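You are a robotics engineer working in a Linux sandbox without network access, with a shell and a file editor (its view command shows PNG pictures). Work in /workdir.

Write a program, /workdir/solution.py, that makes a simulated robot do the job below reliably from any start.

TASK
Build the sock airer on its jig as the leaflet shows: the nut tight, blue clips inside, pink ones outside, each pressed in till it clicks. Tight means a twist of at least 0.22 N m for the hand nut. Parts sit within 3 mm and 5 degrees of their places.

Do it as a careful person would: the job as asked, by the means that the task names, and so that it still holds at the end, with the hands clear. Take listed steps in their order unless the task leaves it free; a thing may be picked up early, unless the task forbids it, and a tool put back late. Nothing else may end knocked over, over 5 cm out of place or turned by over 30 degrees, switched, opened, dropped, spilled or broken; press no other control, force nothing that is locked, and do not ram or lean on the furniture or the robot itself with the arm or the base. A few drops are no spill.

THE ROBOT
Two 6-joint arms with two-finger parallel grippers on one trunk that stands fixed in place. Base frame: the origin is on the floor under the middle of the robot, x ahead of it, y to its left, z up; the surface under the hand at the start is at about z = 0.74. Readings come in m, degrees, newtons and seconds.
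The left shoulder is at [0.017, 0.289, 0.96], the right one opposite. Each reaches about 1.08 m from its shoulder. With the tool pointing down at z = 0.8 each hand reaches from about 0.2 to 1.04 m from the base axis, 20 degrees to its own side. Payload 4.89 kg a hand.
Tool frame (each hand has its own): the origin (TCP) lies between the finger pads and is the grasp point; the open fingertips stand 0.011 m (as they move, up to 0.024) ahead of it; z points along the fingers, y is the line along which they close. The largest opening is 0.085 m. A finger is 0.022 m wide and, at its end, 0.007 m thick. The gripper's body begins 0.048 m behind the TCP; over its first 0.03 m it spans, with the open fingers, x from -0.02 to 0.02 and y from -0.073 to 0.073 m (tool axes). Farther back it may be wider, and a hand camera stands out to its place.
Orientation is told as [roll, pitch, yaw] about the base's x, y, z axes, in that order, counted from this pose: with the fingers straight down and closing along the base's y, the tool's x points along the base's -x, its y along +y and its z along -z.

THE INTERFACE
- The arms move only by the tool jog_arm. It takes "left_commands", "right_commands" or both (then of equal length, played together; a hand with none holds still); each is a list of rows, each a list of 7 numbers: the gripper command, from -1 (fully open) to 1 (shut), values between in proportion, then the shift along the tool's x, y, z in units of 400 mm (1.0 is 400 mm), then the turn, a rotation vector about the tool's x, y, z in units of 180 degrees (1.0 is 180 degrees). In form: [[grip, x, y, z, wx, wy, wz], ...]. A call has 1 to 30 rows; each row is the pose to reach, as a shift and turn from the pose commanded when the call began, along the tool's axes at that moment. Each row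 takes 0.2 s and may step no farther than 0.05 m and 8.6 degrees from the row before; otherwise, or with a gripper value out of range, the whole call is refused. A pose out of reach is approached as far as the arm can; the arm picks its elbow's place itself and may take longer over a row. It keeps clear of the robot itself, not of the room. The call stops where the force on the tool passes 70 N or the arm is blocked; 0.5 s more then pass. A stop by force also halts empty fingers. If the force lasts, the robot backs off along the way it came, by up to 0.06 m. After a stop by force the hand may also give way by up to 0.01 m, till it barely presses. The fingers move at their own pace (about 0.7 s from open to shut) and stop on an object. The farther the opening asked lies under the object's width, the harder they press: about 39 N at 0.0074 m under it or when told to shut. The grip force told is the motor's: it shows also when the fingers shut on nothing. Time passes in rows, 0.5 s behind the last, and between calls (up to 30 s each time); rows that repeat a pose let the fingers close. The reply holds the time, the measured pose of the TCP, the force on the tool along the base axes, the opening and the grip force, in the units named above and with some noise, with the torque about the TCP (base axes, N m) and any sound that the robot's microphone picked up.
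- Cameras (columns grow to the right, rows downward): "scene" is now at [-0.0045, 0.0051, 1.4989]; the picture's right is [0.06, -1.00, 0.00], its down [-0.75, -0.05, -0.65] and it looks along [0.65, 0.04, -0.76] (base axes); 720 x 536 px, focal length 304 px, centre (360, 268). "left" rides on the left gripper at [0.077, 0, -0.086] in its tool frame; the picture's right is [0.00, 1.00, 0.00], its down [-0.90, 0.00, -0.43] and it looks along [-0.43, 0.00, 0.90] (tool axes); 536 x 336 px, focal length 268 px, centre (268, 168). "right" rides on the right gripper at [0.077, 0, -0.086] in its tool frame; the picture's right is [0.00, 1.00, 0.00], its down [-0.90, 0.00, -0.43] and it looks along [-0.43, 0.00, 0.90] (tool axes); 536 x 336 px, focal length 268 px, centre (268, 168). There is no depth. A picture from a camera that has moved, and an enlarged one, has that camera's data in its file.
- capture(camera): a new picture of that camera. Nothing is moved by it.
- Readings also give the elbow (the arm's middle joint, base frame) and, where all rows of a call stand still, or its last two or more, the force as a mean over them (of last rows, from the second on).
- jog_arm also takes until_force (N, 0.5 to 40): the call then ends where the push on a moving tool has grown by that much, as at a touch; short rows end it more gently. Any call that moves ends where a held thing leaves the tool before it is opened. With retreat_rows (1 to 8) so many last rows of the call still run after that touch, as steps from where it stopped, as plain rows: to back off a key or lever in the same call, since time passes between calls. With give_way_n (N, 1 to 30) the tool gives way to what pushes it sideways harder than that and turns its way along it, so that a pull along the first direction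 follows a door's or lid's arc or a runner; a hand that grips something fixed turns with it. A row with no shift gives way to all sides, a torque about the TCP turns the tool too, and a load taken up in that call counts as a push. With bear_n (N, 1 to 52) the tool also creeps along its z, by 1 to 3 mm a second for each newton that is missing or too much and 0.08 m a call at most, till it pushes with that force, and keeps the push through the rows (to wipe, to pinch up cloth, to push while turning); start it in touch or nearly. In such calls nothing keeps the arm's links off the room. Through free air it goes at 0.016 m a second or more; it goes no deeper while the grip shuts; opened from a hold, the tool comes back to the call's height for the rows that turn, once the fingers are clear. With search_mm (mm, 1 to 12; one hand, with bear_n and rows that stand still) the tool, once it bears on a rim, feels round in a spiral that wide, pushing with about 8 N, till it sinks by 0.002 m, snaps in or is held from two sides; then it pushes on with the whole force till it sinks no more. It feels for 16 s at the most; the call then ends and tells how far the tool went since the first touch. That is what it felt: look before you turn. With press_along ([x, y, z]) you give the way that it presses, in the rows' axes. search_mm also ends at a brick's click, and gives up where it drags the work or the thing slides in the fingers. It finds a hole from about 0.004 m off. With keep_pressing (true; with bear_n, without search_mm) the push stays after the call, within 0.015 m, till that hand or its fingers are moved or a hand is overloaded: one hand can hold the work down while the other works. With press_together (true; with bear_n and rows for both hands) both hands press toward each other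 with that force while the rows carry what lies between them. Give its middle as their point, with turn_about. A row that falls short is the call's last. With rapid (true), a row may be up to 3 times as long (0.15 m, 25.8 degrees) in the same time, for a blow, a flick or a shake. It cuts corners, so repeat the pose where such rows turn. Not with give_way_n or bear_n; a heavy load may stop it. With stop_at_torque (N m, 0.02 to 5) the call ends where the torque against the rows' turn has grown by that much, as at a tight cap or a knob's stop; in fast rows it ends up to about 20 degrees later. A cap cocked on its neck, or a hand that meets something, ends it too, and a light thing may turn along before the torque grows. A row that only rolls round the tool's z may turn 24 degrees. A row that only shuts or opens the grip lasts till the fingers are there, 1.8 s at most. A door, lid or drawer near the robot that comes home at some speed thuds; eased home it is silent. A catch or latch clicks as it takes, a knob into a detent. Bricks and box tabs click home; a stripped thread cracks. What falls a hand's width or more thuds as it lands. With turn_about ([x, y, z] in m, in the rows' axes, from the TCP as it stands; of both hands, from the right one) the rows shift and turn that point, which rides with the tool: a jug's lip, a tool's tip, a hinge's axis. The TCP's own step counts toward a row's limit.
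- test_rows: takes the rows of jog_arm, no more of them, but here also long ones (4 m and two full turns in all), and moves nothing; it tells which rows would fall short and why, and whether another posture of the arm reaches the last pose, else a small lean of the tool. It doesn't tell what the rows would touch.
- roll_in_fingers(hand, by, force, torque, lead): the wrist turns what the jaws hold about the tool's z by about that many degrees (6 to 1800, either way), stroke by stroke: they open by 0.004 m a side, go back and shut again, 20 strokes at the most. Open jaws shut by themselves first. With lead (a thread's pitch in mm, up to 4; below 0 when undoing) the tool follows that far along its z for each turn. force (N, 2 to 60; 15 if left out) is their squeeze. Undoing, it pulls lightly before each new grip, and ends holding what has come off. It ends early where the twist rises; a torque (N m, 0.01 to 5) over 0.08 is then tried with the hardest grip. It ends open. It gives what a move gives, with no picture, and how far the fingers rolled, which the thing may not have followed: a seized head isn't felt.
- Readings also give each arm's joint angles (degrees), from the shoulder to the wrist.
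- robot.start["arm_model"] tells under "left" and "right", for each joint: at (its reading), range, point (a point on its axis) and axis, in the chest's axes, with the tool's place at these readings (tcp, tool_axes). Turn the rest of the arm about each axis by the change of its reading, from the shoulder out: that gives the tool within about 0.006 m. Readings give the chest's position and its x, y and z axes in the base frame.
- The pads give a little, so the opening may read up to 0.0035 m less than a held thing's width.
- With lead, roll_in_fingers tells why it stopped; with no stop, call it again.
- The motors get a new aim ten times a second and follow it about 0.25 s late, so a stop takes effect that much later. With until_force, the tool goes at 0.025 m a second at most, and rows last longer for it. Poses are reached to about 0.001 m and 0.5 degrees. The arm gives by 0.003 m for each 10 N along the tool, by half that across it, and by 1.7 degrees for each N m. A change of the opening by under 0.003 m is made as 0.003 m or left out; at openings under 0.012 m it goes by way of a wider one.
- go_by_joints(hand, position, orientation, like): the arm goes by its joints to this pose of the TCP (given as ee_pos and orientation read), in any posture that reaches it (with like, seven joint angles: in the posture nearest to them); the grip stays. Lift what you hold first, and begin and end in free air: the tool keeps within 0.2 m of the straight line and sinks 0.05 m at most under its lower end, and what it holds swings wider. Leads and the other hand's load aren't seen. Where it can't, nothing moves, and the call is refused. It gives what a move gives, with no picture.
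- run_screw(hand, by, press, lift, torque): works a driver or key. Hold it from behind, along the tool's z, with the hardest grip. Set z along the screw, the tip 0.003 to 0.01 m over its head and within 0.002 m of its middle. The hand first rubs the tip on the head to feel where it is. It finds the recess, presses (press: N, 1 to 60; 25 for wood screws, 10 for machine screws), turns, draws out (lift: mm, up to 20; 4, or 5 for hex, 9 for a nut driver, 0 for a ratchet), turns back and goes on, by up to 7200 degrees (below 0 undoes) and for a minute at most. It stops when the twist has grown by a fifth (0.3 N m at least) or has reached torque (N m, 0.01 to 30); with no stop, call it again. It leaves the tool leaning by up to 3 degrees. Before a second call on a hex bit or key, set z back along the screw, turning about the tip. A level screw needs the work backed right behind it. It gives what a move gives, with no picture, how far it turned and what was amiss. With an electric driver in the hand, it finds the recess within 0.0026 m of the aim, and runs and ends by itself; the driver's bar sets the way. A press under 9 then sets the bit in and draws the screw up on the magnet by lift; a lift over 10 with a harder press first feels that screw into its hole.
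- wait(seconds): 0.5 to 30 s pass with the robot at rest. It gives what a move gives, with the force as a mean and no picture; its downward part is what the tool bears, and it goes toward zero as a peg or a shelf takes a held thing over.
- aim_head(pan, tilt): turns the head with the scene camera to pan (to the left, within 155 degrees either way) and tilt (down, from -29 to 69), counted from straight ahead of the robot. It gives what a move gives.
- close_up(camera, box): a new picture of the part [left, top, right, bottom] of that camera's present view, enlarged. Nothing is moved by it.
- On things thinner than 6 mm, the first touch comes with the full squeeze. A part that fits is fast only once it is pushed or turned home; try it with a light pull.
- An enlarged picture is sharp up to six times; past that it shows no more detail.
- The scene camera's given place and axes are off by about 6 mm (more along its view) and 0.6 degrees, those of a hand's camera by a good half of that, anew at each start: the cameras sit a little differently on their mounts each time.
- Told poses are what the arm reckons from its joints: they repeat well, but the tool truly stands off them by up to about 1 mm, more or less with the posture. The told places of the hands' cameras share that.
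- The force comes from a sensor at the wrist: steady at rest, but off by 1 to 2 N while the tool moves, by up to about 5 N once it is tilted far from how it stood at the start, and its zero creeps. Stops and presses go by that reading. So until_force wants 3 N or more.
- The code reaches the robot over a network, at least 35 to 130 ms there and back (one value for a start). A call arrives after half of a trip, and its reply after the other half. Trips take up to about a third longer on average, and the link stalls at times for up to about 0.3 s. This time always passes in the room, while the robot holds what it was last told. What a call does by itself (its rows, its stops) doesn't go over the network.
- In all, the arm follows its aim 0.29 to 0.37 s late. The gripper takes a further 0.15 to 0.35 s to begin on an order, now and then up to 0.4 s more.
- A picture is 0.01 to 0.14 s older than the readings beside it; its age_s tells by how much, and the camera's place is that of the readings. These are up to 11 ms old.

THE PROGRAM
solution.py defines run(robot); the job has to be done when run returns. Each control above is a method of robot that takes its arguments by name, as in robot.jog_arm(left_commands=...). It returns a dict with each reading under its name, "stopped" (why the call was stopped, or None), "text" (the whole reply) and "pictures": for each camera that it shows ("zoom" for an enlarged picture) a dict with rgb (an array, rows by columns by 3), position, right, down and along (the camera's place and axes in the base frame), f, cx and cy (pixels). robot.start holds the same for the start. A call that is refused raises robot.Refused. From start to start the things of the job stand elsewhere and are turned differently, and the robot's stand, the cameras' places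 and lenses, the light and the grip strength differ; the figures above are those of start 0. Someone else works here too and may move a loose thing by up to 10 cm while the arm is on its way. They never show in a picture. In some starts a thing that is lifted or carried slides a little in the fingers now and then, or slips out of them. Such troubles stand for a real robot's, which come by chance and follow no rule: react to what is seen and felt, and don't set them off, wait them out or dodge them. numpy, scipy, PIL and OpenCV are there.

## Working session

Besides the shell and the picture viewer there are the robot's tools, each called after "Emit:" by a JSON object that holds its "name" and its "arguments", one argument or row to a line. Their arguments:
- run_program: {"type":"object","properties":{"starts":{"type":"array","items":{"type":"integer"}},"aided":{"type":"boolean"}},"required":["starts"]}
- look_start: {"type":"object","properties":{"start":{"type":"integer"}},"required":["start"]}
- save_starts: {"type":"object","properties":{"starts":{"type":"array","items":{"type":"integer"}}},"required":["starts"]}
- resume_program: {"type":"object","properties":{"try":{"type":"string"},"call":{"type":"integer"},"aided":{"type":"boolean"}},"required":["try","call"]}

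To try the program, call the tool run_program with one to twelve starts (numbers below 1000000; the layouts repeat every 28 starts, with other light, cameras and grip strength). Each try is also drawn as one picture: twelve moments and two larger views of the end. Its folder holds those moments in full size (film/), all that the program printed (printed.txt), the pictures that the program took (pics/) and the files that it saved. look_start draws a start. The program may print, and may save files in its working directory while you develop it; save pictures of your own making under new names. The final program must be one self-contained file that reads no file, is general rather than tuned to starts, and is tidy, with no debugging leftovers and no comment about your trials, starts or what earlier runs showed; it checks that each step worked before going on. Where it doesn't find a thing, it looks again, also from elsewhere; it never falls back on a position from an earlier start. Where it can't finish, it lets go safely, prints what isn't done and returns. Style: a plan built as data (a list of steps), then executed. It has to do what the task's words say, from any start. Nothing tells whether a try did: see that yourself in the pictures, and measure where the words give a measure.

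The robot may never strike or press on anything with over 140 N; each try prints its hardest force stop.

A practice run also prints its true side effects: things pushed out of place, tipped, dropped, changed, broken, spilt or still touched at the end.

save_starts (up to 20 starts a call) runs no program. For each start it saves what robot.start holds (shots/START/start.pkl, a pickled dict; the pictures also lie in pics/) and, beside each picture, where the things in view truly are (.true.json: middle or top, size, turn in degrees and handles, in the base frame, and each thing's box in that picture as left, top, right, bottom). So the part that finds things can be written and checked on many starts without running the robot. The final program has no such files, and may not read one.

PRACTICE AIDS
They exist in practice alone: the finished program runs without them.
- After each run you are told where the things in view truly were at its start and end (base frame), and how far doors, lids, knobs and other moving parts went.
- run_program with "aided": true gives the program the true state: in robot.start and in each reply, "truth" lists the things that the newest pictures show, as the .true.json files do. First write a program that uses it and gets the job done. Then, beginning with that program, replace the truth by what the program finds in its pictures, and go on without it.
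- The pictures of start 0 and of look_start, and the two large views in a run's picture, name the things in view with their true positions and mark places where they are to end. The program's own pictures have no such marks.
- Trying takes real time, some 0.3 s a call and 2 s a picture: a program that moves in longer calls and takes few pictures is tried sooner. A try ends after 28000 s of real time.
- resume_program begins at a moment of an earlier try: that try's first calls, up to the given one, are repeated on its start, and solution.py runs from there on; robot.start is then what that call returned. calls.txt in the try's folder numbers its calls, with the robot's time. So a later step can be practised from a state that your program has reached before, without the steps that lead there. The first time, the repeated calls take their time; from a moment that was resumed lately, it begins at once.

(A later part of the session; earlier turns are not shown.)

```bash
cd /workdir && cat src/60_handling.py
```

```text
# ---------------------------------------------------------------- choosing grasps

SLACK = 12 * MM  # how much wider than a part the fingers open
RISE = 34 * MM   # how far over a part or a seat the hand stops to look
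DETOUR = 35      # the cost of laying a part down on the way; a degree of lean costs 1

# A way to take a part and, once chosen, where to; it is final if the part is built in from it.
Grasp = namedtuple("Grasp", "cost part hand tool hold width final goal", defaults=[None])


def cost_of(grasp):
    return grasp.cost if grasp else np.inf


def holds_on(shape, T, final):
    """Ways to hold a part that lies at T: their cost, its width and the tool's pose in the part's axes.

    To be built in, a part is held from above, across its y and not by an end.
    """
    sides = [side for side in SIDES_UP[:1 if final else None] if tilt_of(T @ side) < 50]
    for side, yaw in itertools.product(sides, range(0, 360, min(shape.symmetry, 180 if final else 90))):
        axes = side @ turn("z", yaw)
        length, width, height = shape.handle[np.abs(axes[:3, :3]).argmax(0)]
        floor = shift(z=-shape.handle[2] / 2) @ axes @ shift(z=max(2 * MM - height / 2, height / 2 - 21 * MM))
        grips = [x for x in shape.grips if width < 0.04 and abs(x) < (length / 4 if final else length / 2 + 3 * MM)]
        for (rank, x), lean in itertools.product(enumerate(grips), span(shape.lean if final else 54, 6)):
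            over = 6 * np.cos(np.radians(lean)) + 11 * abs(np.sin(np.radians(lean)))
            G = floor @ shift(x, 0, over * MM) @ turn("y", lean) @ DOWNWARD @ shift(z=6 * MM - FINGERTIP)
            across, wide, deep = apply(inv(G), shape.points).T
            extra = (2 * wide[(np.abs(across) < 11 * MM) & (deep < FINGERTIP)] - width).max(initial=0)
            key_unseen, grazing = shape.key[0] * G[0, 0] < 0, max(0, -lean - 18)
            yield 3 * rank + 5 * extra / MM + final * (15 * key_unseen + 3 * grazing), width + extra, G


def strain(hand, T):
    """What a tool's pose costs in lean and stretch; it is infinite where the hand cannot work."""
    if T[2, 2] > -0.55 or not hand.reaches(T, 0.006) or not hand.reaches(raised(T, RISE), 0.004):
        return np.inf
    lean = 180 - tilt_of(T)
    return lean / 2 + max(0, lean - 45) + 150 * max(0, 0.06 - hand.spare_reach(T))


def squeeze(bench, hand, T, opening, solids):
    """What the narrowness of the way down to a tool's pose costs; it is infinite where the hand does not pass."""
    body = hand.body(T, opening)
    gap = bench.gap(np.vstack([body + (0, 0, height, 0) for height in np.arange(4 * MM, 0.1, 0.012)]), solids)
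    return 10 * max(0, 5 - gap / MM) if gap > 1.5 * MM else np.inf


def grasps(bench, part, T, final):
    """All ways in which a hand could take the part if it lay at T."""
    solids, found = bench.solids([part]), []
    for (cost, width, G), hand in itertools.product(holds_on(part.shape, T, final), bench.hands):
        cost += strain(hand, T @ G) + 10 * apart(hand.pose, T)[0]
        if cost < np.inf:
            found.append(Grasp(cost + squeeze(bench, hand, T @ G, width + SLACK, solids), part, hand, T @ G, inv(G), width, final))
    return [grasp for grasp in found if grasp.cost < np.inf]


def best_grasp(bench, candidates, goal):
    """Of grasps on one part, the best for putting it at the goal, or None."""
    options, best = [], None
    for grasp in candidates:
        for yaw in range(0, 360, grasp.part.shape.symmetry):
            end = goal @ turn("z", yaw)
            hand, T = grasp.hand, end @ inv(grasp.hold)
            effort = strain(hand, T) + 0.01 * abs(hand.roll(grasp.tool) - hand.roll(T))
            options.append(grasp._replace(cost=grasp.cost + effort, goal=end))
    solids = bench.solids([grasp.part for grasp in candidates[:1]])
    for grasp in sorted(options, key=cost_of):
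        if grasp.cost >= cost_of(best):
            break
        narrow = squeeze(bench, grasp.hand, grasp.goal @ inv(grasp.hold), grasp.width + SLACK, solids)
        best = min(best, grasp._replace(cost=grasp.cost + narrow), key=cost_of)
    return best


def on_ground(bench, T, beyond=0.0):
    """Whether a pose is among the places where things were seen to lie, or no farther beyond them than this."""
    return cv2.pointPolygonTest(bench.ground, T[:2, 3], True) > -beyond


def remoteness(place):
    """How far a place is from where both hands work best."""
    return np.hypot(place[0] - 0.5, place[1])


def table_places(bench, part, sides):
    """For each of these sides up, a dozen poses at which the part can rest on the table, clear of all else."""
    solids = bench.solids([part]) + JIG.solids_at(bench.jig.pose, 0.045)
    spots = sorted(itertools.product(np.arange(0.4, 0.9, 0.04), span(0.6, 0.04)), key=remoteness)
    for side in sides:
        rest = shift(z=bench.table - apply(side, part.shape.edges[:, :3])[:, 2].min()) @ side
        poses = (shift(*spot) @ turn("z", yaw) @ rest for spot in spots for yaw in range(0, 360, 90))
        yield from itertools.islice((T for T in poses if on_ground(bench, T)
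                                     and clearance(balls_at(T, part.shape.balls), solids) > 0.02), 12)


def ready_places(bench, part):
    """Poses at which the part can wait the right way up: on the table or, for a clip, in the board."""
    if part.shape is not CLIP:
        return table_places(bench, part, SIDES_UP[:1])
    return [T for board in bench.loose(BOARD, "wood") for T in board.pose @ BOARD_SEATS
            if clearance(balls_at(T, CLIP.balls), bench.solids([part, board])) > 0.005]


def choose_grasp(bench, parts, goal):
    """The first grasp on the cheapest way of one of these parts to the goal, or None.

    The way is direct, or has a stop the right way up; a fallen part may need a stop on another side before that.
    """
    best = None
    for part in parts:
        if cost_of(best) > 15:
            best = min(best, best_grasp(bench, grasps(bench, part, part.pose, True), goal), key=cost_of)
    for part in parts:
        firsts = grasps(bench, part, part.pose, False) if cost_of(best) > DETOUR + 25 else []
        for place in ready_places(bench, part) if firsts else ():
            first = best_grasp(bench, firsts, place)
            second = first and best_grasp(bench, grasps(bench, part, place, True), goal)
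            if second:
                best = min(best, first._replace(cost=first.cost + DETOUR + second.cost), key=cost_of)
        for sides in part.shape.rests if part.fallen else ():
            best = best or min((best_grasp(bench, firsts, place) for place in table_places(bench, part, sides)),
                               key=cost_of, default=None)
    return best


# ---------------------------------------------------------------- handling

def holds(hand):
    return hand.width > 0.006


def confirm(bench, hand, part):
    """Measures the part under the hand anew; returns whether it lies about as it was thought to."""
    view = hand.snap(part.points).behind(bench.solids([part]))
    T, seen = locate(view, part.shape, part.colour, part.pose)
    distance, angle = apart(T, part.pose)
    if seen < 0.45 or distance > 0.006 or angle > 12:
        bench.forget(part)
        return False
    part.pose = ribbed_face([view], T) if part.shape is ARM else T
    upturned = apart(part.pose, T)[1] > 90
    part.fallen = part.fallen or upturned
    return not upturned


def pick(bench, grasp):
    """Takes a part as chosen, unless a last look shows that it has been moved."""
    part, hand, bench.grasp = grasp.part, grasp.hand, grasp
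    hand.grip(grasp.width + SLACK)
    bench.go(hand, raised(grasp.tool, RISE))
    if not confirm(bench, hand, part):
        return
    hand.settle(raised(part.pose @ inv(grasp.hold), RISE), (0, 0, FINGERTIP))
    if hand.feel(-UP * RISE, 5, 3 * MM):
        hand.move(raised(hand.pose, 1 * MM))
    if hand.pose[2, 3] - grasp.tool[2, 3] < 3.5 * MM:
        hand.grip(0)
    if abs(hand.width - grasp.width) > 3.5 * MM:
        hand.grip(grasp.width + SLACK)
        hand.move(raised(hand.pose, RISE), 0.008)
        bench.forget(part)
        raise Trouble(f"the fingers did not get the {part}")
    offset = apply(inv(hand.pose), part.pose[:3, 3]) - grasp.hold[:3, 3]
    hand.load, hand.hold = part, pose(offset * (1, 0, 1)) @ grasp.hold
    if hand.feel(UP * 0.016, 15, 5 * MM):
        raise Trouble(f"the {part} did not come up")


def measure_hold(hand, view):
    """Measures how the part lies in the fingers: as it was thought to, a little slid, or far off."""
    shape, expected, pads = hand.load.shape, hand.load_pose, hand.pose @ shift(z=FINGERTIP - 0.008)
    if not holds(hand):
        raise Trouble(f"the {hand.load} is no longer in the fingers")
    colour, enough = (None, 0.6) if shape is CLIP else (hand.load.colour, 0.7)
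    play = play_on(hand.hold[1, :3], 3, 2, 0.4)
    if shape is CLIP and abs(hand.hold[1, 1]) > 0.9:  # seen nearly end on, a shift down looks like one to the side
        play = np.array((0.15, 0.5, 0.3, 0.3, 0.12, 0.1))

    def slid(pitches, across, down, freedom):
        turned = spread(pads, pitches=pitches) @ inv(pads) @ expected
        steps = [pose((x * unit(pads[:3, 0] * (1, 1, 0)) - z * UP) * MM) for x in across for z in down]
        guess = view.best_of(shape, colour, np.concatenate([step @ turned for step in steps]), 0.6 * MM)
        return fit([view], shape, colour, guess, play + freedom, 1.8 * MM)

    T, seen = fit([view], shape, colour, expected, play, 1.8 * MM)
    others = [slid([0], [0], np.arange(0, 10, 0.5), 0)]
    if max(seen, others[0][1]) < enough + 0.1:
        others += [slid(pitch + span(8, 2), span(16, 1), span(10, 1), 1) for pitch in span(32, 16)]
    if best_seen(others)[1] > seen + 0.12:
        T, seen = best_seen(others)
    if seen < enough:
        raise Trouble(f"the {hand.load} is not made out in the fingers")
    hand.hold = inv(hand.pose) @ T


def past_load(bench, hand, view, T, base):
    """The view with the hand's load, at the tool's pose T, and all that stands on the base in its way."""
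    beneath = [base, bench.jig, *bench.loose(BOARD, "wood")]
    return view.behind(bench.solids(beneath, 1.5 * MM) + hand.load.shape.solids_at(T @ hand.hold, 1.5 * MM))


def lookout(bench, hand, base, over, marks):
    """The free pose nearest to the one over a seat from which the camera sees a good share of these marks."""
    axes = unit(over[:3, :2].T * (1, 1, 0))
    steps = sorted(itertools.product(np.arange(-0.08, 0.03, 0.02), span(0.04, 0.02)), key=np.linalg.norm)
    poses = [T for T in (pose(step @ axes) @ over for step in steps) if hand.reaches(T) and bench.room(hand, [T]) > 0.006]
    shown = [past_load(bench, hand, hand.outlook(T), T, base).shows(marks).sum() for T in poses]
    return next((T for T, count in zip(poses, shown) if count >= 0.6 * max(shown)), over)


def line_up(bench, hand, base, seat, height):
    """Looks at the held part and at its seat on the base, and brings it to this height over the seat."""
    part, over = hand.load, raised(base.pose @ seat @ inv(hand.hold), RISE)
    rims = apply(base.pose, base.shape.edges[base.shape.edges[:, 8] > 0.5, :3])
    marks = rims[np.linalg.norm(rims - apply(base.pose @ seat, part.shape.key), axis=1) < (0.03 if base.shape is ARM else 0.08)]
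    outlook = lookout(bench, hand, base, over, marks)
    bench.go(hand, outlook)
    view = hand.snap(np.vstack([marks, apply(hand.load_pose, part.shape.points)]), 0.006)
    measure_hold(hand, view)
    view, guess = past_load(bench, hand, view, hand.pose, base), base.pose
    if base.shape is ARM:
        guess = view.best_of(ARM, base.colour, [bench.swung(guess, angle) for angle in span(4, 0.25)], 0.5 * MM)
    T, seen = fit([view], base.shape, base.colour, guess, KNOWN)
    if seen > 0.5:
        base.pose = T
    seated = base.pose @ seat @ inv(hand.hold)
    if apart(hand.pose, raised(seated, RISE))[0] > 0.012:
        bench.go(hand, raised(seated, RISE))
    hand.settle(raised(seated, height), apply(hand.hold, part.shape.key))


def engage(bench, hand, base, seat, brink, drop):
    """Lowers the held part toward its seat until it is at least drop below the brink.

    A clip that stops on the brink feels round for its hole; failing that, the part is lifted and aimed anew.
    """
    for aside in ((0, 0), (0, 0), (1.2, 0), (-1.2, 0), (0, 0.8), (0, -0.8)):
        line_up(bench, hand, base, seat @ shift(*np.multiply(aside, MM)), brink + 5 * MM)
        if not hand.feel(-UP * (brink + 0.016), 4, 0.8 * MM) or not holds(hand):
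            raise Trouble(f"the {hand.load} does not meet its seat")
        high = hand.load_pose[2, 3] - (base.pose @ seat)[2, 3]
        if high < brink - drop or hand.load.shape is CLIP and hand.find_hole():
            return
        hand.move(raised(hand.pose, RISE - high), 0.008)
    raise Trouble(f"the {hand.load} stops {high / MM:.0f} mm over its seat")


def release(hand):
    """Lets go of the part where it is and lifts the fingers clear of it."""
    hand.load.pose = hand.load_pose
    hand.grip(hand.width + SLACK)
    hand.load = None
    hand.move(raised(hand.pose, RISE), 0.008)


def set_down(bench, hand, goal):
    """Puts the held part on the table, or a clip into the board."""
    part = hand.load
    part.fallen = tilt_of(goal) > 1
    if part.shape is CLIP and not part.fallen:
        engage(bench, hand, Part(SOCKET, "wood", raised(goal, -CLIP_HEIGHT)), shift(z=CLIP_HEIGHT), CLIP_STUD, 5 * MM)
    else:
        bench.go(hand, raised(goal @ inv(hand.hold), RISE))
        measure_hold(hand, hand.snap(apply(hand.load_pose, part.shape.points)))
        hand.settle(raised(goal @ inv(hand.hold), 0.008))
        hand.feel(-UP * 0.016, 4, 1 * MM)
    release(hand)
    part.pose = goal
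    confirm(bench, hand, part)


def put_aside(bench, hand):
    """Frees the hand: neatly if that can be done, else by lowering the part, as it hangs, to the bare table."""
    part = hand.load
    held = [bench.grasp._replace(hold=hand.hold)]
    neat = min((best_grasp(bench, held, place) for place in ready_places(bench, part)), key=cost_of, default=None)
    if neat:
        with contextlib.suppress(Trouble):
            set_down(bench, hand, neat.goal)
    if hand.load and holds(hand):
        places = table_places(bench, part, [pose(axes=hand.load_pose[:3, :3])])
        rough = min((best_grasp(bench, held, raised(place, RISE)) for place in places), key=cost_of, default=None)
        if rough:
            bench.go(hand, rough.goal @ inv(rough.hold))
        hand.feel(-UP * (hand.pose[2, 3] - bench.table), 4)
        release(hand)
        bench.forget(part)


def fingertip_on(point, axes):
    """The pose with these axes at which the shut fingers' lowest point is at this point, and that lowest point."""
    lowest = (-np.clip(0.07 * axes[2, 0], -0.01, 0.01), 0, FINGERTIP)
    return pose(point - axes[:3, :3] @ lowest, axes[:3, :3]), lowest


def drag(bench, part):
    """Drags a part that cannot be taken where it lies to a freer place, under the shut fingertips, if that can be done."""
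    solids, balls, touches = bench.solids([part]), balls_at(part.pose, part.shape.balls), []
    for hand, ball, heading, lean in itertools.product(bench.hands, balls, range(0, 360, 30), span(45, 15)):
        T, _ = fingertip_on(ball[:3] + UP * ball[3], turn("ZY", (heading, lean)) @ DOWNWARD)
        if strain(hand, T) < np.inf and ball[2] < bench.table + 0.035:
            touches.append((strain(hand, T) + squeeze(bench, hand, T, 0, solids) + 100 * apart(T, part.pose)[0], hand, T))
    touches = sorted((touch for touch in touches if touch[0] < np.inf), key=lambda touch: touch[0])
    goals = [shift(*step) @ part.pose for radius in (0.06, 0.1) for step in polygon(radius, 12)]
    for goal in sorted(goals, key=lambda T: remoteness(T[:3, 3]) + 2 * apart(T, part.pose)[0]):
        way = [pose((goal - part.pose)[:3, 3] * k) for k in np.linspace(0, 1, 12)]
        free = clearance(np.vstack([balls_at(step, balls) for step in way[1:]]), solids) >= min(3 * MM, clearance(balls, solids))
        if not (free and on_ground(bench, goal, 0.04) and min(map(cost_of, grasps(bench, part, goal, False) + [None])) < 30):
            continue
        for _, hand, T in touches[:40]:
            if all(strain(hand, step @ T) + squeeze(bench, hand, step @ T, 0, solids) < np.inf for step in way):
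                hand.grip(0)
                bench.go(hand, raised(T, 0.015))
                if hand.feel(-UP * 0.026, 4, 1 * MM):
                    hand.play([step @ raised(hand.pose, -3 * MM) for step in way], until_force=20)
                hand.move(raised(hand.pose, RISE), 0.008)
                part.pose = goal
                bench.forget(part)
                return True
    return False


def fetch(bench, shape, colour, goal):
    """Takes a loose part, a fallen one first, so that it can be put at the goal; returns the hand and the goal's turn."""
    for _ in range(8):
        search(bench, shape, colour, anyhow=True)
        parts = sorted(bench.loose(shape, colour), key=lambda part: apart(part.pose, goal)[0])
        if not parts:
            raise Trouble(f"a {colour} {shape.name} is not to be found")
        grasp = choose_grasp(bench, [part for part in parts if part.fallen], goal) or choose_grasp(bench, parts, goal)
        if grasp:
            pick(bench, grasp)
            if grasp.hand.load and grasp.final:
                return grasp.hand, inv(goal) @ grasp.goal
            if grasp.hand.load:
                set_down(bench, grasp.hand, grasp.goal)
        elif not any(drag(bench, part) for part in parts):
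            break
    raise Trouble(f"no hand can take the {colour} {shape.name} to its place")
```

```bash
cd /workdir && cat src/70_steps.py src/80_plan.py
```

```text
# ---------------------------------------------------------------- the steps

NUT_SEAT = shift(z=ARM_HEIGHT + NUT_HEIGHT)
NUT_TORQUE = 0.3  # N m, a safe margin over the 0.22 that is asked for


def arm_seat(slot):
    return SLOTS[slot] @ shift(PIN_RADIUS - PIN_HOLE, 0, ARM_HEIGHT)


def clip_seat(colour):
    return shift(CLIP_HOLES[colour], 0, CLIP_HEIGHT)


def fit_arm(bench, slot):
    """Puts an arm on a pin of the hub."""
    seat = arm_seat(slot)
    hand, _ = fetch(bench, ARM, "green", bench.jig.pose @ seat)
    arm = hand.load
    engage(bench, hand, bench.jig, seat, PIN_HEIGHT, 7 * MM)
    release(hand)
    view = hand.snap(arm.points).behind(bench.solids([arm]))
    arm.pose, seen = fit([view], ARM, "green", bench.jig.pose @ seat, play_on(UP, 20, 10))
    if seen < 0.6 or apart(arm.pose, bench.jig.pose @ seat)[0] > 3 * MM:
        bench.forget(arm)
        raise Trouble("the arm does not lie in its place")
    arm.fixed, bench.built["arm", slot] = True, arm


def roll_nut(bench, hand, degrees):
    """Turns the nut between the fingers, lets go and measures its height; returns whether it met the torque."""
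    nut, hand.load = bench.built["nut"], None
    stopped = hand.order(bench.robot.roll_in_fingers, hand=hand.name, by=degrees, lead=np.copysign(NUT_PITCH, degrees),
                         torque=NUT_TORQUE if degrees > 0 else 2 * NUT_TORQUE)
    hand.opening = hand.width
    hand.grip(NUT.width + SLACK)
    hand.move(raised(hand.pose, 0.04), 0.008)
    view = hand.snap(nut.points, 0.012)
    guess = view.best_of(NUT, "yellow", spread(bench.jig.pose @ NUT_SEAT, zs=range(-2, 16)), 1.5 * MM)
    T, seen = fit([view], NUT, "yellow", guess, (2, 2, 5, 2, 2, 0.01), 4 * MM)
    if seen < 0.5:
        raise Trouble("the nut is not made out on the stud")
    nut.pose = T
    return "torque" in (stopped or "")


def start_nut(bench):
    """Sets the nut on the stud and gives it its first turn."""
    if "nut" not in bench.built:
        hand, way = fetch(bench, NUT, "yellow", bench.jig.pose @ NUT_SEAT)
        nut = hand.load
        engage(bench, hand, bench.jig, NUT_SEAT @ way, STUD_HEIGHT - ARM_HEIGHT, 3.5 * MM)
        nut.pose, nut.fixed, bench.built["nut"] = hand.load_pose, True, nut
        roll_nut(bench, hand, 360)


def reach_knob(bench):
    """Brings the open fingers round the knob of the nut on the stud; returns the hand."""
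    foot = bench.built["nut"].pose[2, 3] - NUT.handle[2]
    place = np.r_[bench.jig.pose[:2, 3], foot + FINGERTIP + 3 * MM]
    hand = bench.nearer_hand(bench.home[:3, 3])
    over = hand.posed(place + UP * 0.04, -UP, 0)
    hand.grip(NUT.width + SLACK)
    bench.go(hand, over)
    hand.settle(over)
    hand.feel(-UP * 0.04, 5, 4 * MM)
    return hand


def tighten_nut(bench):
    """Runs the nut down on the arms until it takes the torque; one that sticks on the way is turned back."""
    tight = any(roll_nut(bench, reach_knob(bench), 720) for _ in range(6))
    high = bench.built["nut"].pose[2, 3] - (bench.jig.pose @ NUT_SEAT)[2, 3]
    if tight and high > 2 * MM:
        roll_nut(bench, reach_knob(bench), -360)
    if not tight or high > 2 * MM:
        raise Trouble(f"the nut is {'stuck' if tight else 'loose'}, {high / MM:.0f} mm over the arms")


def survey(bench):
    """Measures each arm from above; returns a view of each and how far the airer is turned from its place."""
    hand = bench.nearer_hand(bench.home[:3, 3])
    bench.go(hand, bench.viewpoint(hand, np.vstack([part.points for part in bench.built.values()]), 0.44))
    hand.grip(FULL_OPENING)
    views, terms, angles = [], [], []
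    for slot in range(6):
        arm, *clips = (bench.built[kind, slot] for kind in ("arm", *CLIP_HOLES) if (kind, slot) in bench.built)
        views.append(hand.snap(np.vstack([part.points for part in (arm, *clips)]), 0.012))
        view = views[-1].behind(bench.solids([arm, bench.jig], 1 * MM))
        guess = view.best_of(ARM, "green", [bench.swung(arm.pose, angle) for angle in span(5, 0.25)], 1 * MM)
        T, seen = fit([view], ARM, "green", guess, KNOWN)
        if seen > 0.5:
            arm.pose = T
            terms.append((1, *SLOTS[slot][:2, 0]))  # a shift of the whole is no turn
            angles.append(bearing(apply(inv(bench.home @ SLOTS[slot]) @ T, (0.03, 0, 0))))
        for clip in clips:
            clip.pose = arm.pose @ clip_seat(clip.colour)
    if len(angles) < 4:
        raise Trouble("the arms are not made out on the jig")
    return views, np.linalg.lstsq(terms, angles, rcond=None)[0][0]


def square_up(bench):
    """The hub has some play in the jig: eases the airer round by the knob until it stands as the hub was found."""
    _, angle = survey(bench)
    for _ in range(3):
        if abs(angle) < 0.35:
            return
        hand = reach_knob(bench)
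        hand.grip(NUT.width - 2 * MM)
        hand.play([hand.pose @ turn("z", angle * k) for k in (0.5, 1, 1)], stop_at_torque=NUT_TORQUE / 3)
        hand.grip(NUT.width + SLACK)
        hand.move(raised(hand.pose, 0.06))
        _, angle = survey(bench)
    if abs(angle) > 0.8:
        raise Trouble(f"the airer stands {angle:.1f} degrees askew")


def clicked(hand):
    return "snap" in hand.heard or "click" in hand.heard


def press_till_click(hand, depth):
    for force in (24, 32, 40):
        if not clicked(hand):
            hand.feel(-UP * depth, force, 1 * MM)


def press_home(bench, clip):
    """Pushes on a clip with the shut fingertips, which can bear harder than a grip."""
    hand = bench.grasp.hand
    over, lowest = fingertip_on(clip.pose[:3, 3] + UP * 0.006, clip.pose @ inv(bench.grasp.hold))
    bench.go(hand, raised(over, 0.006))
    hand.grip(0)
    hand.settle(over, lowest)
    press_till_click(hand, 0.06)
    hand.move(raised(over, 0.01))
    if not clicked(hand):
        raise Trouble(f"the {clip} does not click")


def fit_clip(bench, colour, slot):
    """Sets a clip in its hole and presses it till it clicks."""
    arm, seat = bench.built["arm", slot], clip_seat(colour)
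    if (colour, slot) not in bench.built:
        hand, way = fetch(bench, CLIP, colour, arm.pose @ seat)
        clip, hand.heard = hand.load, ""
        engage(bench, hand, arm, seat @ way, CLIP_STUD, 5 * MM)
        press_till_click(hand, 0.028)
        release(hand)
        clip.pose = arm.pose @ seat @ way
        if not clicked(hand) and not confirm(bench, hand, clip):
            raise Trouble(f"the {clip} does not stand in its hole")
        clip.fixed, bench.built[colour, slot] = True, clip
    if not clicked(bench.grasp.hand):
        press_home(bench, bench.built[colour, slot])


def check_clips(bench):
    """Looks whether each hole has its clip."""
    views, _ = survey(bench)
    for colour, (slot, view) in itertools.product(CLIP_HOLES, enumerate(views)):
        clip = bench.built[colour, slot]
        in_sight = view.behind(bench.solids([clip], 3 * MM)).shows(apply(clip.pose, CLIP_HEAD)).all()
        if in_sight and not stands_at(view, colour, clip.pose):
            raise Trouble(f"a {clip} is not seen in its place")
# ---------------------------------------------------------------- the plan

PLAN = (
    [("find the jig", find_jig)]
    + [(f"calibrate the {side} camera", calibrate, side) for side in ("left", "right")]
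    + [("measure the leaflet", measure_leaflet), ("find the parts", find_parts)]
    + [(f"fit arm {slot + 1}", fit_arm, slot) for slot in range(6)]
    + [("start the nut", start_nut), ("tighten the nut", tighten_nut), ("square up the airer", square_up)]
    + [(f"fit {colour} clip {slot + 1}", fit_clip, colour, slot) for colour in ("blue", "pink") for slot in range(6)]
    + [("square up the airer again", square_up), ("check the clips", check_clips)]
)
ATTEMPTS = 4


def recover(bench):
    """After a trouble: notes a part that a hand has lost, and puts aside one that it still holds."""
    for hand in bench.hands:
        hand.pause()
        if hand.load and holds(hand):
            put_aside(bench, hand)
        if hand.load:
            hand.load.pose = (hand.load.pose + hand.load_pose) / 2
            bench.forget(hand.load)
            hand.load = None


def attempt(bench, name, action, *arguments):
    """Tries a step once; returns whether it worked."""
    try:
        action(bench, *arguments)
    except Trouble as trouble:
        print(f"{name}: {trouble}")
        return False
    return True


def clear_hands(bench):
    for hand in bench.hands:
        bench.park(hand)


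def run(robot):
    bench = Bench(robot)
    for number, step in enumerate(PLAN):
        for _ in range(ATTEMPTS):
            if attempt(bench, *step):
                break
            any(attempt(bench, "free the hands", recover) for _ in range(ATTEMPTS))
        else:
            attempt(bench, "clear the hands", clear_hands)
            print("Not done:", ", ".join(step[0] for step in PLAN[number:]))
            return
    attempt(bench, "clear the hands", clear_hands)
    print("The airer is built.")
```

```bash
cd /workdir && cat src/10_geometry.py src/40_bench.py
```

```text
"""Builds the sock airer on its jig: six arms, the hand nut, six blue and six pink clips.

Each hand camera is calibrated on the hub. Parts are found by colour and measured by fitting
their edges: where they lie, in the fingers, and once more where they were put.
Poses are 4 x 4 matrices, lengths are in metres and angles in degrees.
"""
import contextlib
import copy
import itertools
from collections import namedtuple

import cv2
import numpy as np
from scipy import ndimage
from scipy.optimize import least_squares
from scipy.spatial.transform import Rotation

MM = 0.001
UP = np.array([0.0, 0.0, 1.0])


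class Trouble(Exception):
    """Something did not go as planned; the step may be tried again."""


class NoWay(Trouble):
    """A hand cannot get to a place; nothing has moved."""


# ---------------------------------------------------------------- poses

def pose(position=(0, 0, 0), axes=np.eye(3)):
    T = np.eye(4)
    T[:3, :3], T[:3, 3] = axes, position
    return T


def turn(axes, degrees):
    return pose(axes=Rotation.from_euler(axes, degrees, degrees=True).as_matrix())


def shift(x=0.0, y=0.0, z=0.0):
    return pose((x, y, z))


def raised(T, height):
    return shift(z=height) @ T


def inv(T):
    return pose(-T[:3, :3].T @ T[:3, 3], T[:3, :3].T)


def apply(T, points):
    return np.asarray(points) @ T[:3, :3].T + T[:3, 3]


def nudge(v):
    """The pose for three shifts and a rotation vector."""
    return pose(v[:3], cv2.Rodrigues(np.radians(np.asarray(v[3:6], float)))[0])


def twist(T):
    """The inverse of nudge."""
    return np.r_[T[:3, 3], Rotation.from_matrix(T[:3, :3]).as_rotvec(degrees=True)]


def apart(A, B):
    """The distance and the angle between two poses."""
    cosine = (np.trace(A[:3, :3].T @ B[:3, :3]) - 1) / 2
    return np.linalg.norm(A[:3, 3] - B[:3, 3]), np.degrees(np.arccos(np.clip(cosine, -1, 1)))


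def unit(v):
    return v / np.maximum(np.linalg.norm(v, axis=-1, keepdims=True), 1e-12)


def tilt_of(T):
    return np.degrees(np.arccos(np.clip(T[2, 2], -1, 1)))


def bearing(v):
    return np.degrees(np.arctan2(v[1], v[0]))


def levelled(T):
    return pose(T[:3, 3]) @ turn("z", bearing(T[:3, 0]))


# ---------------------------------------------------------------- shapes

def polygon(radius, sides, x=0.0):
    angles = np.arange(sides) * 2 * np.pi / sides
    return np.c_[x + radius * np.cos(angles), radius * np.sin(angles)]


def rectangle(x0, x1, y0, y1):
    return np.array([(x0, y0), (x1, y0), (x1, y1), (x0, y1)], float)


def prism(outline, low, high, frame=np.eye(4)):
    """The planes of a convex solid, sides first. The outline runs anticlockwise, in mm."""
    corners = np.asarray(outline) * MM
    out = unit(np.roll(corners, -1, 0) - corners)[:, ::-1] * (1, -1)
    sides = np.c_[out, np.zeros(len(out)), -(out * corners).sum(1)]
    return np.vstack([sides, (0, 0, 1, -high * MM), (0, 0, -1, low * MM)]) @ inv(frame)


def edge(a, b, face, wall, depth, spacing, frame=np.eye(4)):
    """Samples of a straight edge given in mm: point, direction, both normals, the wall's depth.

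    An edge is used where it is an outline, or where its wall shows some pixels wide.
    """
    a, b = np.array(a, float), np.array(b, float)
    count = max(1, int(np.linalg.norm(b - a) / spacing))
    points = apply(frame, np.linspace(a, b, count + 2)[1:-1] * MM)
    vectors = unit(np.array([b - a, face, wall], float)) @ frame[:3, :3].T
    return np.c_[points, np.tile(np.r_[vectors.ravel(), depth * MM], (count, 1))]


def rim(outline, z, depth, spacing, frame=np.eye(4)):
    """The edges round a face that looks up; a hole's outline runs clockwise."""
    return np.vstack([edge((*a, z), (*b, z), UP, (b[1] - a[1], a[0] - b[0], 0), depth, spacing, frame)
                      for a, b in zip(outline, np.roll(outline, -1, 0))])


def hidden(points, eye, solids, inset=0.0):
    """Which points a solid hides from the eye."""
    result = np.zeros(len(points), bool)
    for planes in solids:
        start = points @ planes[:, :3].T + planes[:, 3] + inset
        rate = (eye - points) @ planes[:, :3].T + 1e-15
        crossing = -start / rate
        enter = np.where(rate < 0, crossing, 0).max(1).clip(0)
        result |= enter < np.where(rate > 0, crossing, 1).min(1).clip(None, 1)
    return result


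def clearance(balls, solids):
    """The least gap between balls (centre, radius) and solids."""
    least = np.inf
    middle = balls[:, :3].mean(0)
    size = (np.linalg.norm(balls[:, :3] - middle, axis=1) + balls[:, 3]).max()
    for planes in solids:
        if (planes[:, :3] @ middle + planes[:, 3]).max() - size > least:
            continue
        outside = balls[:, :3] @ planes[:, :3].T + planes[:, 3]
        side, cap = outside[:, :-2].max(1), outside[:, -2:].max(1)
        gap = np.where((side > 0) & (cap > 0), np.hypot(side, cap), np.maximum(side, cap))
        least = min(least, (gap - balls[:, 3]).min())
    return least


def balls_at(T, balls):
    return np.c_[apply(T, balls[:, :3]), balls[:, 3]]


class Shape:
    """A rigid thing: edges to look for, solids that hide and obstruct, and balls that fill it."""

    def __init__(self, name, edges, solids, balls=(), key=(0, 0, 0), handle=(0, 0, 0), grips=(0,), lean=0,
                 symmetry=360, rests=()):
        self.name, self.edges, self.solids = name, np.vstack(edges), solids
        self.points = self.edges[::3, :3]
        self.balls = np.array(balls, float).reshape(-1, 4) * MM
        self.key = np.array(key) * MM        # the point that has to meet its seat
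        self.handle = np.array(handle) * MM  # the size of the block, just under its origin, by which it is held
        self.width = self.handle[1]          # between the fingers while it is built in
        self.grips = np.array(grips) * MM    # where along the handle it may be taken, the best first
        self.lean = lean                     # how far the tool may lean while it is built in
        self.symmetry = symmetry             # the least turn that leaves it the same
        self.rests = rests                   # groups of sides that may be up while it is righted, the best first

    def solids_at(self, T, margin=0.0):
        back = inv(T)
        return [planes @ back - (0, 0, 0, margin) for planes in self.solids]


DEEP = 1e6
OVER = turn("x", 180)
SIDES_UP = [np.eye(4), turn("y", 90), turn("y", -90), turn("x", 90), turn("x", -90), OVER]

# The jig with the hub. Origin: on the hub's axis, at the level where the arms lie; x through a pin.
JIG_HEIGHT, PIN_RADIUS, PIN_HEIGHT, STUD_HEIGHT = 78 * MM, 26 * MM, 11 * MM, 26.3 * MM
WEDGE = np.array([(22.22, -2.32), (40.35, -13.13), (40.35, 13.13), (22.22, 2.32)])
SLOTS = [turn("z", 60 * k) for k in range(6)]
JIG = Shape(
    "jig",
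    [rim(WEDGE, 9, DEEP, 2.5, slot @ turn("z", 30)) for slot in SLOTS]
    + [rim(polygon(3.07, 10, 26), 10.25, DEEP, 9, slot) for slot in SLOTS]
    + [rim(polygon(68.05, 80)[::-1], 0, 6, 9)],
    [prism(WEDGE, 0, 9, slot @ turn("z", 30)) for slot in SLOTS]
    + [prism(polygon(4.5, 8), 0, 26.3), prism(polygon(148, 36), -20, 0), prism(polygon(127, 24), -78, -20)])

# An arm. Origin: the middle of its ribbed face; x from the pin's hole toward the outer end.
ARM_HEIGHT = 12 * MM
PIN_HOLE, CLIP_HOLES = -55 * MM, {"blue": -3 * MM, "pink": 51 * MM}
ARM_FACES = (np.eye(4), shift(z=-ARM_HEIGHT) @ OVER)
ARM_RIBS = (rectangle(-35, -15, -3, 3), rectangle(9, 39, -3, 3))
ARM = Shape(
    "arm",
    [rim(rectangle(-63, 63, -8, 8), 0, 12, 2.5, face) for face in ARM_FACES]
    + [rim(polygon(radius, 20, x)[::-1], 0, DEEP, 9, face)
       for face in ARM_FACES for x, radius in ((-55, 3.47), (-3, 2.92), (51, 2.92))],
    [prism(rectangle(-63, 63, -8, 8), -12, 0)] + [prism(rib, 0, 2.5) for rib in ARM_RIBS],
    [(x, y, -6, 6.5) for x in range(-57, 58, 19) for y in (-3, 3)],
    key=(-55, 0, -12), handle=(126, 16, 12), grips=(-8, 8, -22, 24, 40, -40, 56, -56), lean=30,
    rests=(SIDES_UP[1:3], SIDES_UP[3:]))
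RIBS = Shape("ribs", [rim(rib, 2.5, DEEP, 2.5) for rib in ARM_RIBS], ARM.solids)

# The hand nut, taken as round. Origin: the middle of the knob's top.
NUT_HEIGHT, NUT_PITCH = 24 * MM, 1.25
NUT = Shape(
    "nut",
    [rim(polygon(16.75, 48), 0, 20, 9), rim(polygon(4.24, 30)[::-1], 0, DEEP, 9),
     rim(polygon(38.1, 60), -20, 4, 9), rim(polygon(38.1, 60), 24, 4, 9, OVER)],
    [prism(polygon(16.9, 16), -20, 0), prism(polygon(38.1, 20), -24, -20)],
    [(x, y, -22, 3) for x, y in polygon(36, 16)] + [(0, 0, -11, 13)],
    key=(0, 0, -24), handle=(33.5, 33.5, 19.5), symmetry=30)

# A clip. Origin: the middle of its jaws' end; the stud points along -z, y is across its flat sides.
CLIP_HEIGHT, CLIP_STUD = 55 * MM, 8 * MM
CLIP_SIDES = [turn("z", yaw) @ turn("x", 90) for yaw in (0, 180)]
CLIP_PROFILE = np.array([(6.6, -46.8), (10.4, -46.8), (6.62, -24.5), (5.92, -4.65), (3.6, 0), (0.38, 0)])
CLIP_HEAD = np.array(list(itertools.product((-3, 3), (-3, 0, 3), (-1, -5, -10)))) * MM  # points inside the jaws


def clip_edges(side):
    """The edges of one half of a clip: round both flat sides, and from one of them to the other."""
    walls = [(b[1] - a[1], a[0] - b[0], 0) for a, b in zip(CLIP_PROFILE, CLIP_PROFILE[1:])] + [(-1, 0, 0)]
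    edges = []
    for a, b, wall, next_wall in zip(CLIP_PROFILE, CLIP_PROFILE[1:], walls, walls[1:]):
        edges += [edge((*a, z), (*b, z), (0, 0, z), wall, 0, 1.0, side) for z in (-6, 6)]
        edges += [edge((*b, -5), (*b, 5), wall, next_wall, 0, 0.6, side)] if np.cross(wall, next_wall)[2] > 0 else []
    return np.vstack(edges)


def both_halves(profile):
    return prism(np.vstack([profile, profile[::-1] * (-1, 1)]), -6, 6, CLIP_SIDES[0])


CLIP = Shape(
    "clip",
    [clip_edges(side) for side in CLIP_SIDES],
    [both_halves(CLIP_PROFILE[2:5]), both_halves(CLIP_PROFILE[1:3]),
     prism(polygon(6.5, 12), -55, -51), prism(polygon(2.8, 8), -63, -47)],
    [(0, 0, -7, 8), (0, 0, -23, 9), (0, 0, -41, 12), (0, 0, -53, 7), (0, 0, -60, 3)],
    key=(0, 0, -63), handle=(13.2, 12, 47), grips=(0, -4, 4, -12, 12, -20, 20), lean=36, symmetry=180,
    rests=(SIDES_UP[1:5],))

# The board in which the clips stand. Origin: the middle of its top.
BOARD_HEIGHT = 15 * MM
BOARD = Shape("board", [rim(rectangle(-72, 72, -90, 90), 0, 15, 4)], [prism(rectangle(-72, 72, -90, 90), -15, 0)])
SOCKET = Shape("socket", [rim(rectangle(-3.2, 3.2, -3.2, 3.2)[::-1], 0, DEEP, 1)], [])
BOARD_SEATS = np.array([shift(x * MM, y * MM, CLIP_HEIGHT) for x in (-52, 0, 52) for y in (-69, -23, 23, 69)])

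# The leaflet, a tent of card, with a margin. Origin: the middle of its lower edge; it leans toward x.
LEAFLET = Shape("leaflet", [rim(rectangle(0, 305, -215, 215), 0, 0, 25, shift(z=0.005) @ turn("y", -60))],
                [prism([(-12, 0), (250, 0), (165, 280), (145, 280)], -225, 225, turn("x", 90))])


# ---------------------------------------------------------------- the workplace

TABLE = 0.74
FREE = 0.02  # the gap kept in travelling
KNOWN = (1, 2, 0.01, 0.01, 0.01, 0.5)  # the play of a thing that has been measured before


class Part:
    """A thing on the table, where it was last seen, and whether it is built in or lies as it fell."""

    def __init__(self, shape, colour, T, fixed=False):
        self.shape, self.colour, self.pose, self.fixed, self.fallen = shape, colour, T, fixed, False

    def __str__(self):
        return f"{self.colour or 'airer'} {self.shape.name}"

    @property
    def points(self):
        return apply(self.pose, self.shape.points)


class Bench:
    """What is known of the table, and how the hands get about on it."""

    def __init__(self, robot):
        self.robot = robot
        self.hands = [Hand(robot, "left"), Hand(robot, "right")]
        self.table = TABLE
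        self.jig = self.leaflet = None
        self.doubt = 0.025  # how far the leaflet may stand from where it was seen
        self.home = None  # the hub's pose as it was found
        self.parts = []
        self.ground = []  # the outline of all that was seen to lie on the table
        self.built = {}   # the part that each finished step put in
        self.lost = []    # places at which parts went missing, the latest first
        self.grasp = None  # how the last part was taken

    def loose(self, shape, colour):
        held = [hand.load for hand in self.hands]
        return [p for p in self.parts if (p.shape, p.colour) == (shape, colour) and not p.fixed and p not in held]

    def forget(self, part):
        """Notes that a part is no longer known to be where it was."""
        self.parts.remove(part)
        self.lost.insert(0, part.pose[:2, 3])

    def solids(self, without=(), margin=0.0):
        """Everything that stands on the table, but for these parts and those in a hand."""
        skipped = [*without, *(hand.load for hand in self.hands)]
        solids = [] if self.leaflet is None else LEAFLET.solids_at(self.leaflet, self.doubt)
        return solids + [s for p in self.parts if p not in skipped for s in p.shape.solids_at(p.pose, margin)]

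    def swung(self, T, angle):
        """A pose turned about the hub's axis."""
        return self.jig.pose @ turn("z", angle) @ inv(self.jig.pose) @ T

    def gap(self, balls, solids):
        return min(clearance(balls, solids), (balls[:, 2] - balls[:, 3]).min() - self.table)

    def room(self, hand, poses):
        """The least gap that the hand and its load keep in passing these poses."""
        balls = [hand.body(T, hand.width) for T in poses]
        if hand.load:
            balls += [balls_at(T @ hand.hold, hand.load.shape.balls) for T in poses]
        return self.gap(np.vstack(balls), self.solids())

    def way(self, hand, goal):
        """A free path to the goal: straight if possible, else out from under any rim and over the things between."""
        start = hand.pose
        tightest = self.room(hand, [start, goal]) - 1.5 * MM
        narrow = np.clip(tightest, -3 * MM, 1 * MM)

        def above(T, height, inward=0):
            T = raised(T, max(0.0, self.table + height - T[2, 3]))
            step = unit((hand.shoulder - T[:3, 3]) * (1, 1, 0)) * 0.005
            return next((P for P in (pose(step * k) @ T for k in range(inward, 60)) if hand.spare_reach(P) > 0), T)

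        def free(a, b, wanted):
            path = [a] + hand.line(a, b, 0.012)
            between = [T for T in path if min(apart(T, start)[0], apart(T, goal)[0]) > 0.025]
            return (min(map(hand.spare_reach, path)) > -4 * MM and self.room(hand, path) >= min(wanted, tightest)
                    and (not between or self.room(hand, between) >= wanted))

        if free(start, goal, 0.006 if apart(start, goal)[0] < 0.12 else FREE):
            stops = [start, goal]
        else:
            asides = [start] + [shift(*step) @ start for radius in (0.02, 0.05, 0.09) for step in polygon(radius, 12)]
            out = next((T for wanted, T in itertools.product((0.008, narrow), asides)
                        if free(start, T, min(wanted, tightest)) and free(T, above(T, 0.14), wanted)), start)
            for wanted, inward, height in itertools.product((FREE, 0.006), (0, 30), np.arange(0.1, 0.4, 0.04)):
                stops = [start, out, above(out, height), above(out, height, inward),
                         above(goal, height, inward), above(goal, height), goal]
                if all(free(stops[k], stops[k + 1], narrow if k in (1, 5) else wanted) for k in (2, 4, 3, 1, 5)):
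                    break
            else:
                raise NoWay(f"the {hand.name} hand has no free way")
        legs = [(a, b) for a, b in zip(stops, stops[1:]) if not np.allclose(a, b)]
        return [T for a, b in legs for T in hand.line(a, b, 0.03 if hand.load else 0.04) + [b]] or [goal]

    def go(self, hand, goal):
        """Takes a hand to a pose in free air, with the other one out of the way."""
        for other in self.hands:
            if other is not hand:
                self.park(other)
        hand.follow(self.way(hand, goal))

    def park(self, hand):
        if apart(hand.pose, hand.rest)[0] > 0.02:
            hand.follow(self.way(hand, hand.rest))

    def viewpoint(self, hand, points, distance, roll=None, pointing=-UP):
        """The free pose, nearest to this roll and pointing, from which the camera sees the points."""
        middle, solids = points.mean(0), self.solids([p for p in self.parts if not p.fixed])
        roll = hand.roll(hand.pose) if roll is None else roll
        pointings = [pointing] + [leaning(tilt, bearing(middle - hand.shoulder) + swing)
                                  for tilt in (10, 20, 30, 40, 50) for swing in (0, -40, 40, -80, 80)]
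        options = []
        for z, r in itertools.product(pointings, [roll, *span(150, 50)]):
            T = hand.posed(middle, z, r)
            T = pose(middle - apply(T, hand.mount[:3, 3] + GAZE * distance)) @ T
            if hand.reaches(T, 0.005):
                unseen = hidden(points, apply(T, hand.mount[:3, 3]), solids, 2 * MM).mean()
                options.append((100 * np.linalg.norm(z - pointing) + 0.15 * abs(r - roll) + 200 * unseen, T))
        for _, T in sorted(options, key=lambda option: option[0]):
            if self.room(hand, [T]) > 0.025:
                return T
        raise NoWay(f"the {hand.name} hand finds no place to look from")

    def nearer_hand(self, place):
        return min(self.hands, key=lambda hand: np.linalg.norm(place - hand.shoulder))

    def head_view(self):
        for hand in self.hands:
            self.park(hand)
        picture = self.robot.capture(camera="scene")["pictures"]["scene"]
        return View(picture, grey_of({"rgb": picture["rgb"][len(picture["rgb"]) // 3:, 180:-180]}))


def leaning(tilt, heading):
    """The direction that is so far from straight down, toward this heading."""
    return apply(turn("yz", (-tilt, heading)), -UP)


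def find_jig(bench):
    """Finds the jig and the leaflet with the head."""
    for pan, tilt in ((0, 48), (20, 45), (-20, 45), (0, 60)):
        bench.robot.aim_head(pan=pan, tilt=tilt)
        view = bench.head_view()
        middle = spot_jig(view, bench.table + JIG_HEIGHT)
        if bench.jig is None and middle is not None:
            bench.jig = Part(JIG, None, pose(middle), fixed=True)
            bench.parts.append(bench.jig)
        if bench.leaflet is None:
            places = np.array(list(itertools.product(np.arange(0.5, 1.3, 0.01), span(0.8, 0.01), [bench.table])))
            bench.leaflet = spot_leaflet(view, places, span(45, 3), 0.011)
        if bench.jig and bench.leaflet is not None:
            return
    if not bench.jig:
        raise Trouble("the jig is not to be seen")


def solve_mount(views, poses, level=None):
    """The jig's pose and the camera's error that agree best with several views of the hub."""
    play = np.array([20 * MM] * 3 + [0.2, 0.2, 10] + [5 * MM] * 3 + [0.5] * 3)
    anchor, x = levelled(poses[0]), np.zeros(12)
    if level is not None:
        anchor[2, 3], play[2] = level, 0.01 * MM
    matches = [view.match(JIG, None, T, 0.5 * MM) for view, T in zip(views, poses)]

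    def misses(v):
        jig, error = anchor @ nudge((v * play)[:6]), nudge((v * play)[6:])
        return np.concatenate([view.misses(m, jig, view.told @ error) for view, m in zip(views, matches)])

    for soft in (20, 3, 1):
        x = least_squares(lambda v: np.r_[softened(misses(v), soft), 5 * v], x, method="lm").x
    if np.median(np.abs(misses(x))) > 1.0:
        raise Trouble("the views of the hub disagree")
    return levelled(anchor @ nudge((x * play)[:6])), CAMERA_MOUNT @ nudge((x * play)[6:])


def feel_level(bench, hand):
    """The level of the jig's ring, by a light touch."""
    middle = bench.jig.pose[:3, 3]
    place = middle + 0.105 * unit((hand.shoulder - middle) * (1, 1, 0))
    hand.grip(0.02)
    bench.go(hand, hand.posed(place + UP * (FINGERTIP + 0.009), -UP, hand.roll(hand.pose)))
    touched = hand.feel(-UP * 0.018, 4, 0.8 * MM)
    hand.pause()
    level = hand.pose[2, 3] - FINGERTIP
    hand.move(raised(hand.pose, 0.04))
    if not touched:
        raise Trouble("the jig is not where it was seen")
    return level


def calibrate(bench, side):
    """Measures the hub from several sides, and with it how the hand's camera sits."""
    hand = next(hand for hand in bench.hands if hand.name == side)
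    hand.grip(FULL_OPENING)
    jig, views, poses = bench.jig.pose, [], []
    outward = bearing(jig[:3, 3] - hand.shoulder)
    for roll, tilt, swing in ((0, 20, 0), (-70, 25, 80), (-150, 0, 0), (-70, 25, -60),
                              (70, 25, -80), (150, 0, 0), (70, 25, 60)):
        points = apply(jig, JIG.points)
        bench.go(hand, bench.viewpoint(hand, points, 0.19, roll, leaning(tilt, outward + swing)))
        view = hand.snap(points, 0.02 if views else 0.05)
        guess = jig
        if not views:
            middle = spot_jig(view, jig[2, 3])
            guess = jig if middle is None else pose(middle, jig[:3, :3])
            guess = view.best_of(JIG, None, spread(guess, span(6, 2), span(6, 2), yaws=span(30, 4)), 2 * MM)
        guess = view.best_of(JIG, None, spread(guess, span(18, 1.5), span(18, 1.5)), 2 * MM)
        T, seen = fit([view], JIG, None, guess, (20, 20, 10, 1, 1, 5), 3 * MM)
        if seen > 0.6:
            jig = jig if views else T
            views.append(view)
            poses.append(T)
    if len(views) < 5:
        raise Trouble(f"the {side} camera does not make out the hub")
    bench.jig.pose, hand.mount = solve_mount(views, poses)
    bench.jig.pose, hand.mount = solve_mount(views, poses, feel_level(bench, hand))
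    bench.home, bench.table = bench.jig.pose, bench.jig.pose[2, 3] - JIG_HEIGHT


def measure_leaflet(bench):
    """Measures more closely where the leaflet stands, so that the hands can work beside it."""
    if bench.leaflet is not None:
        hand, yaw = bench.nearer_hand(bench.leaflet[:3, 3]), bearing(bench.leaflet[:3, 0])
        bench.go(hand, bench.viewpoint(hand, apply(bench.leaflet, LEAFLET.points), 0.5, 0, leaning(45, yaw)))
        hand.grip(FULL_OPENING)
        T = spot_leaflet(hand.snap(), spread(bench.leaflet, span(60, 2), span(60, 2))[:, :3, 3], yaw + span(8, 1), 0.004)
        if T is not None:
            bench.leaflet, bench.doubt = T, 0.0
```

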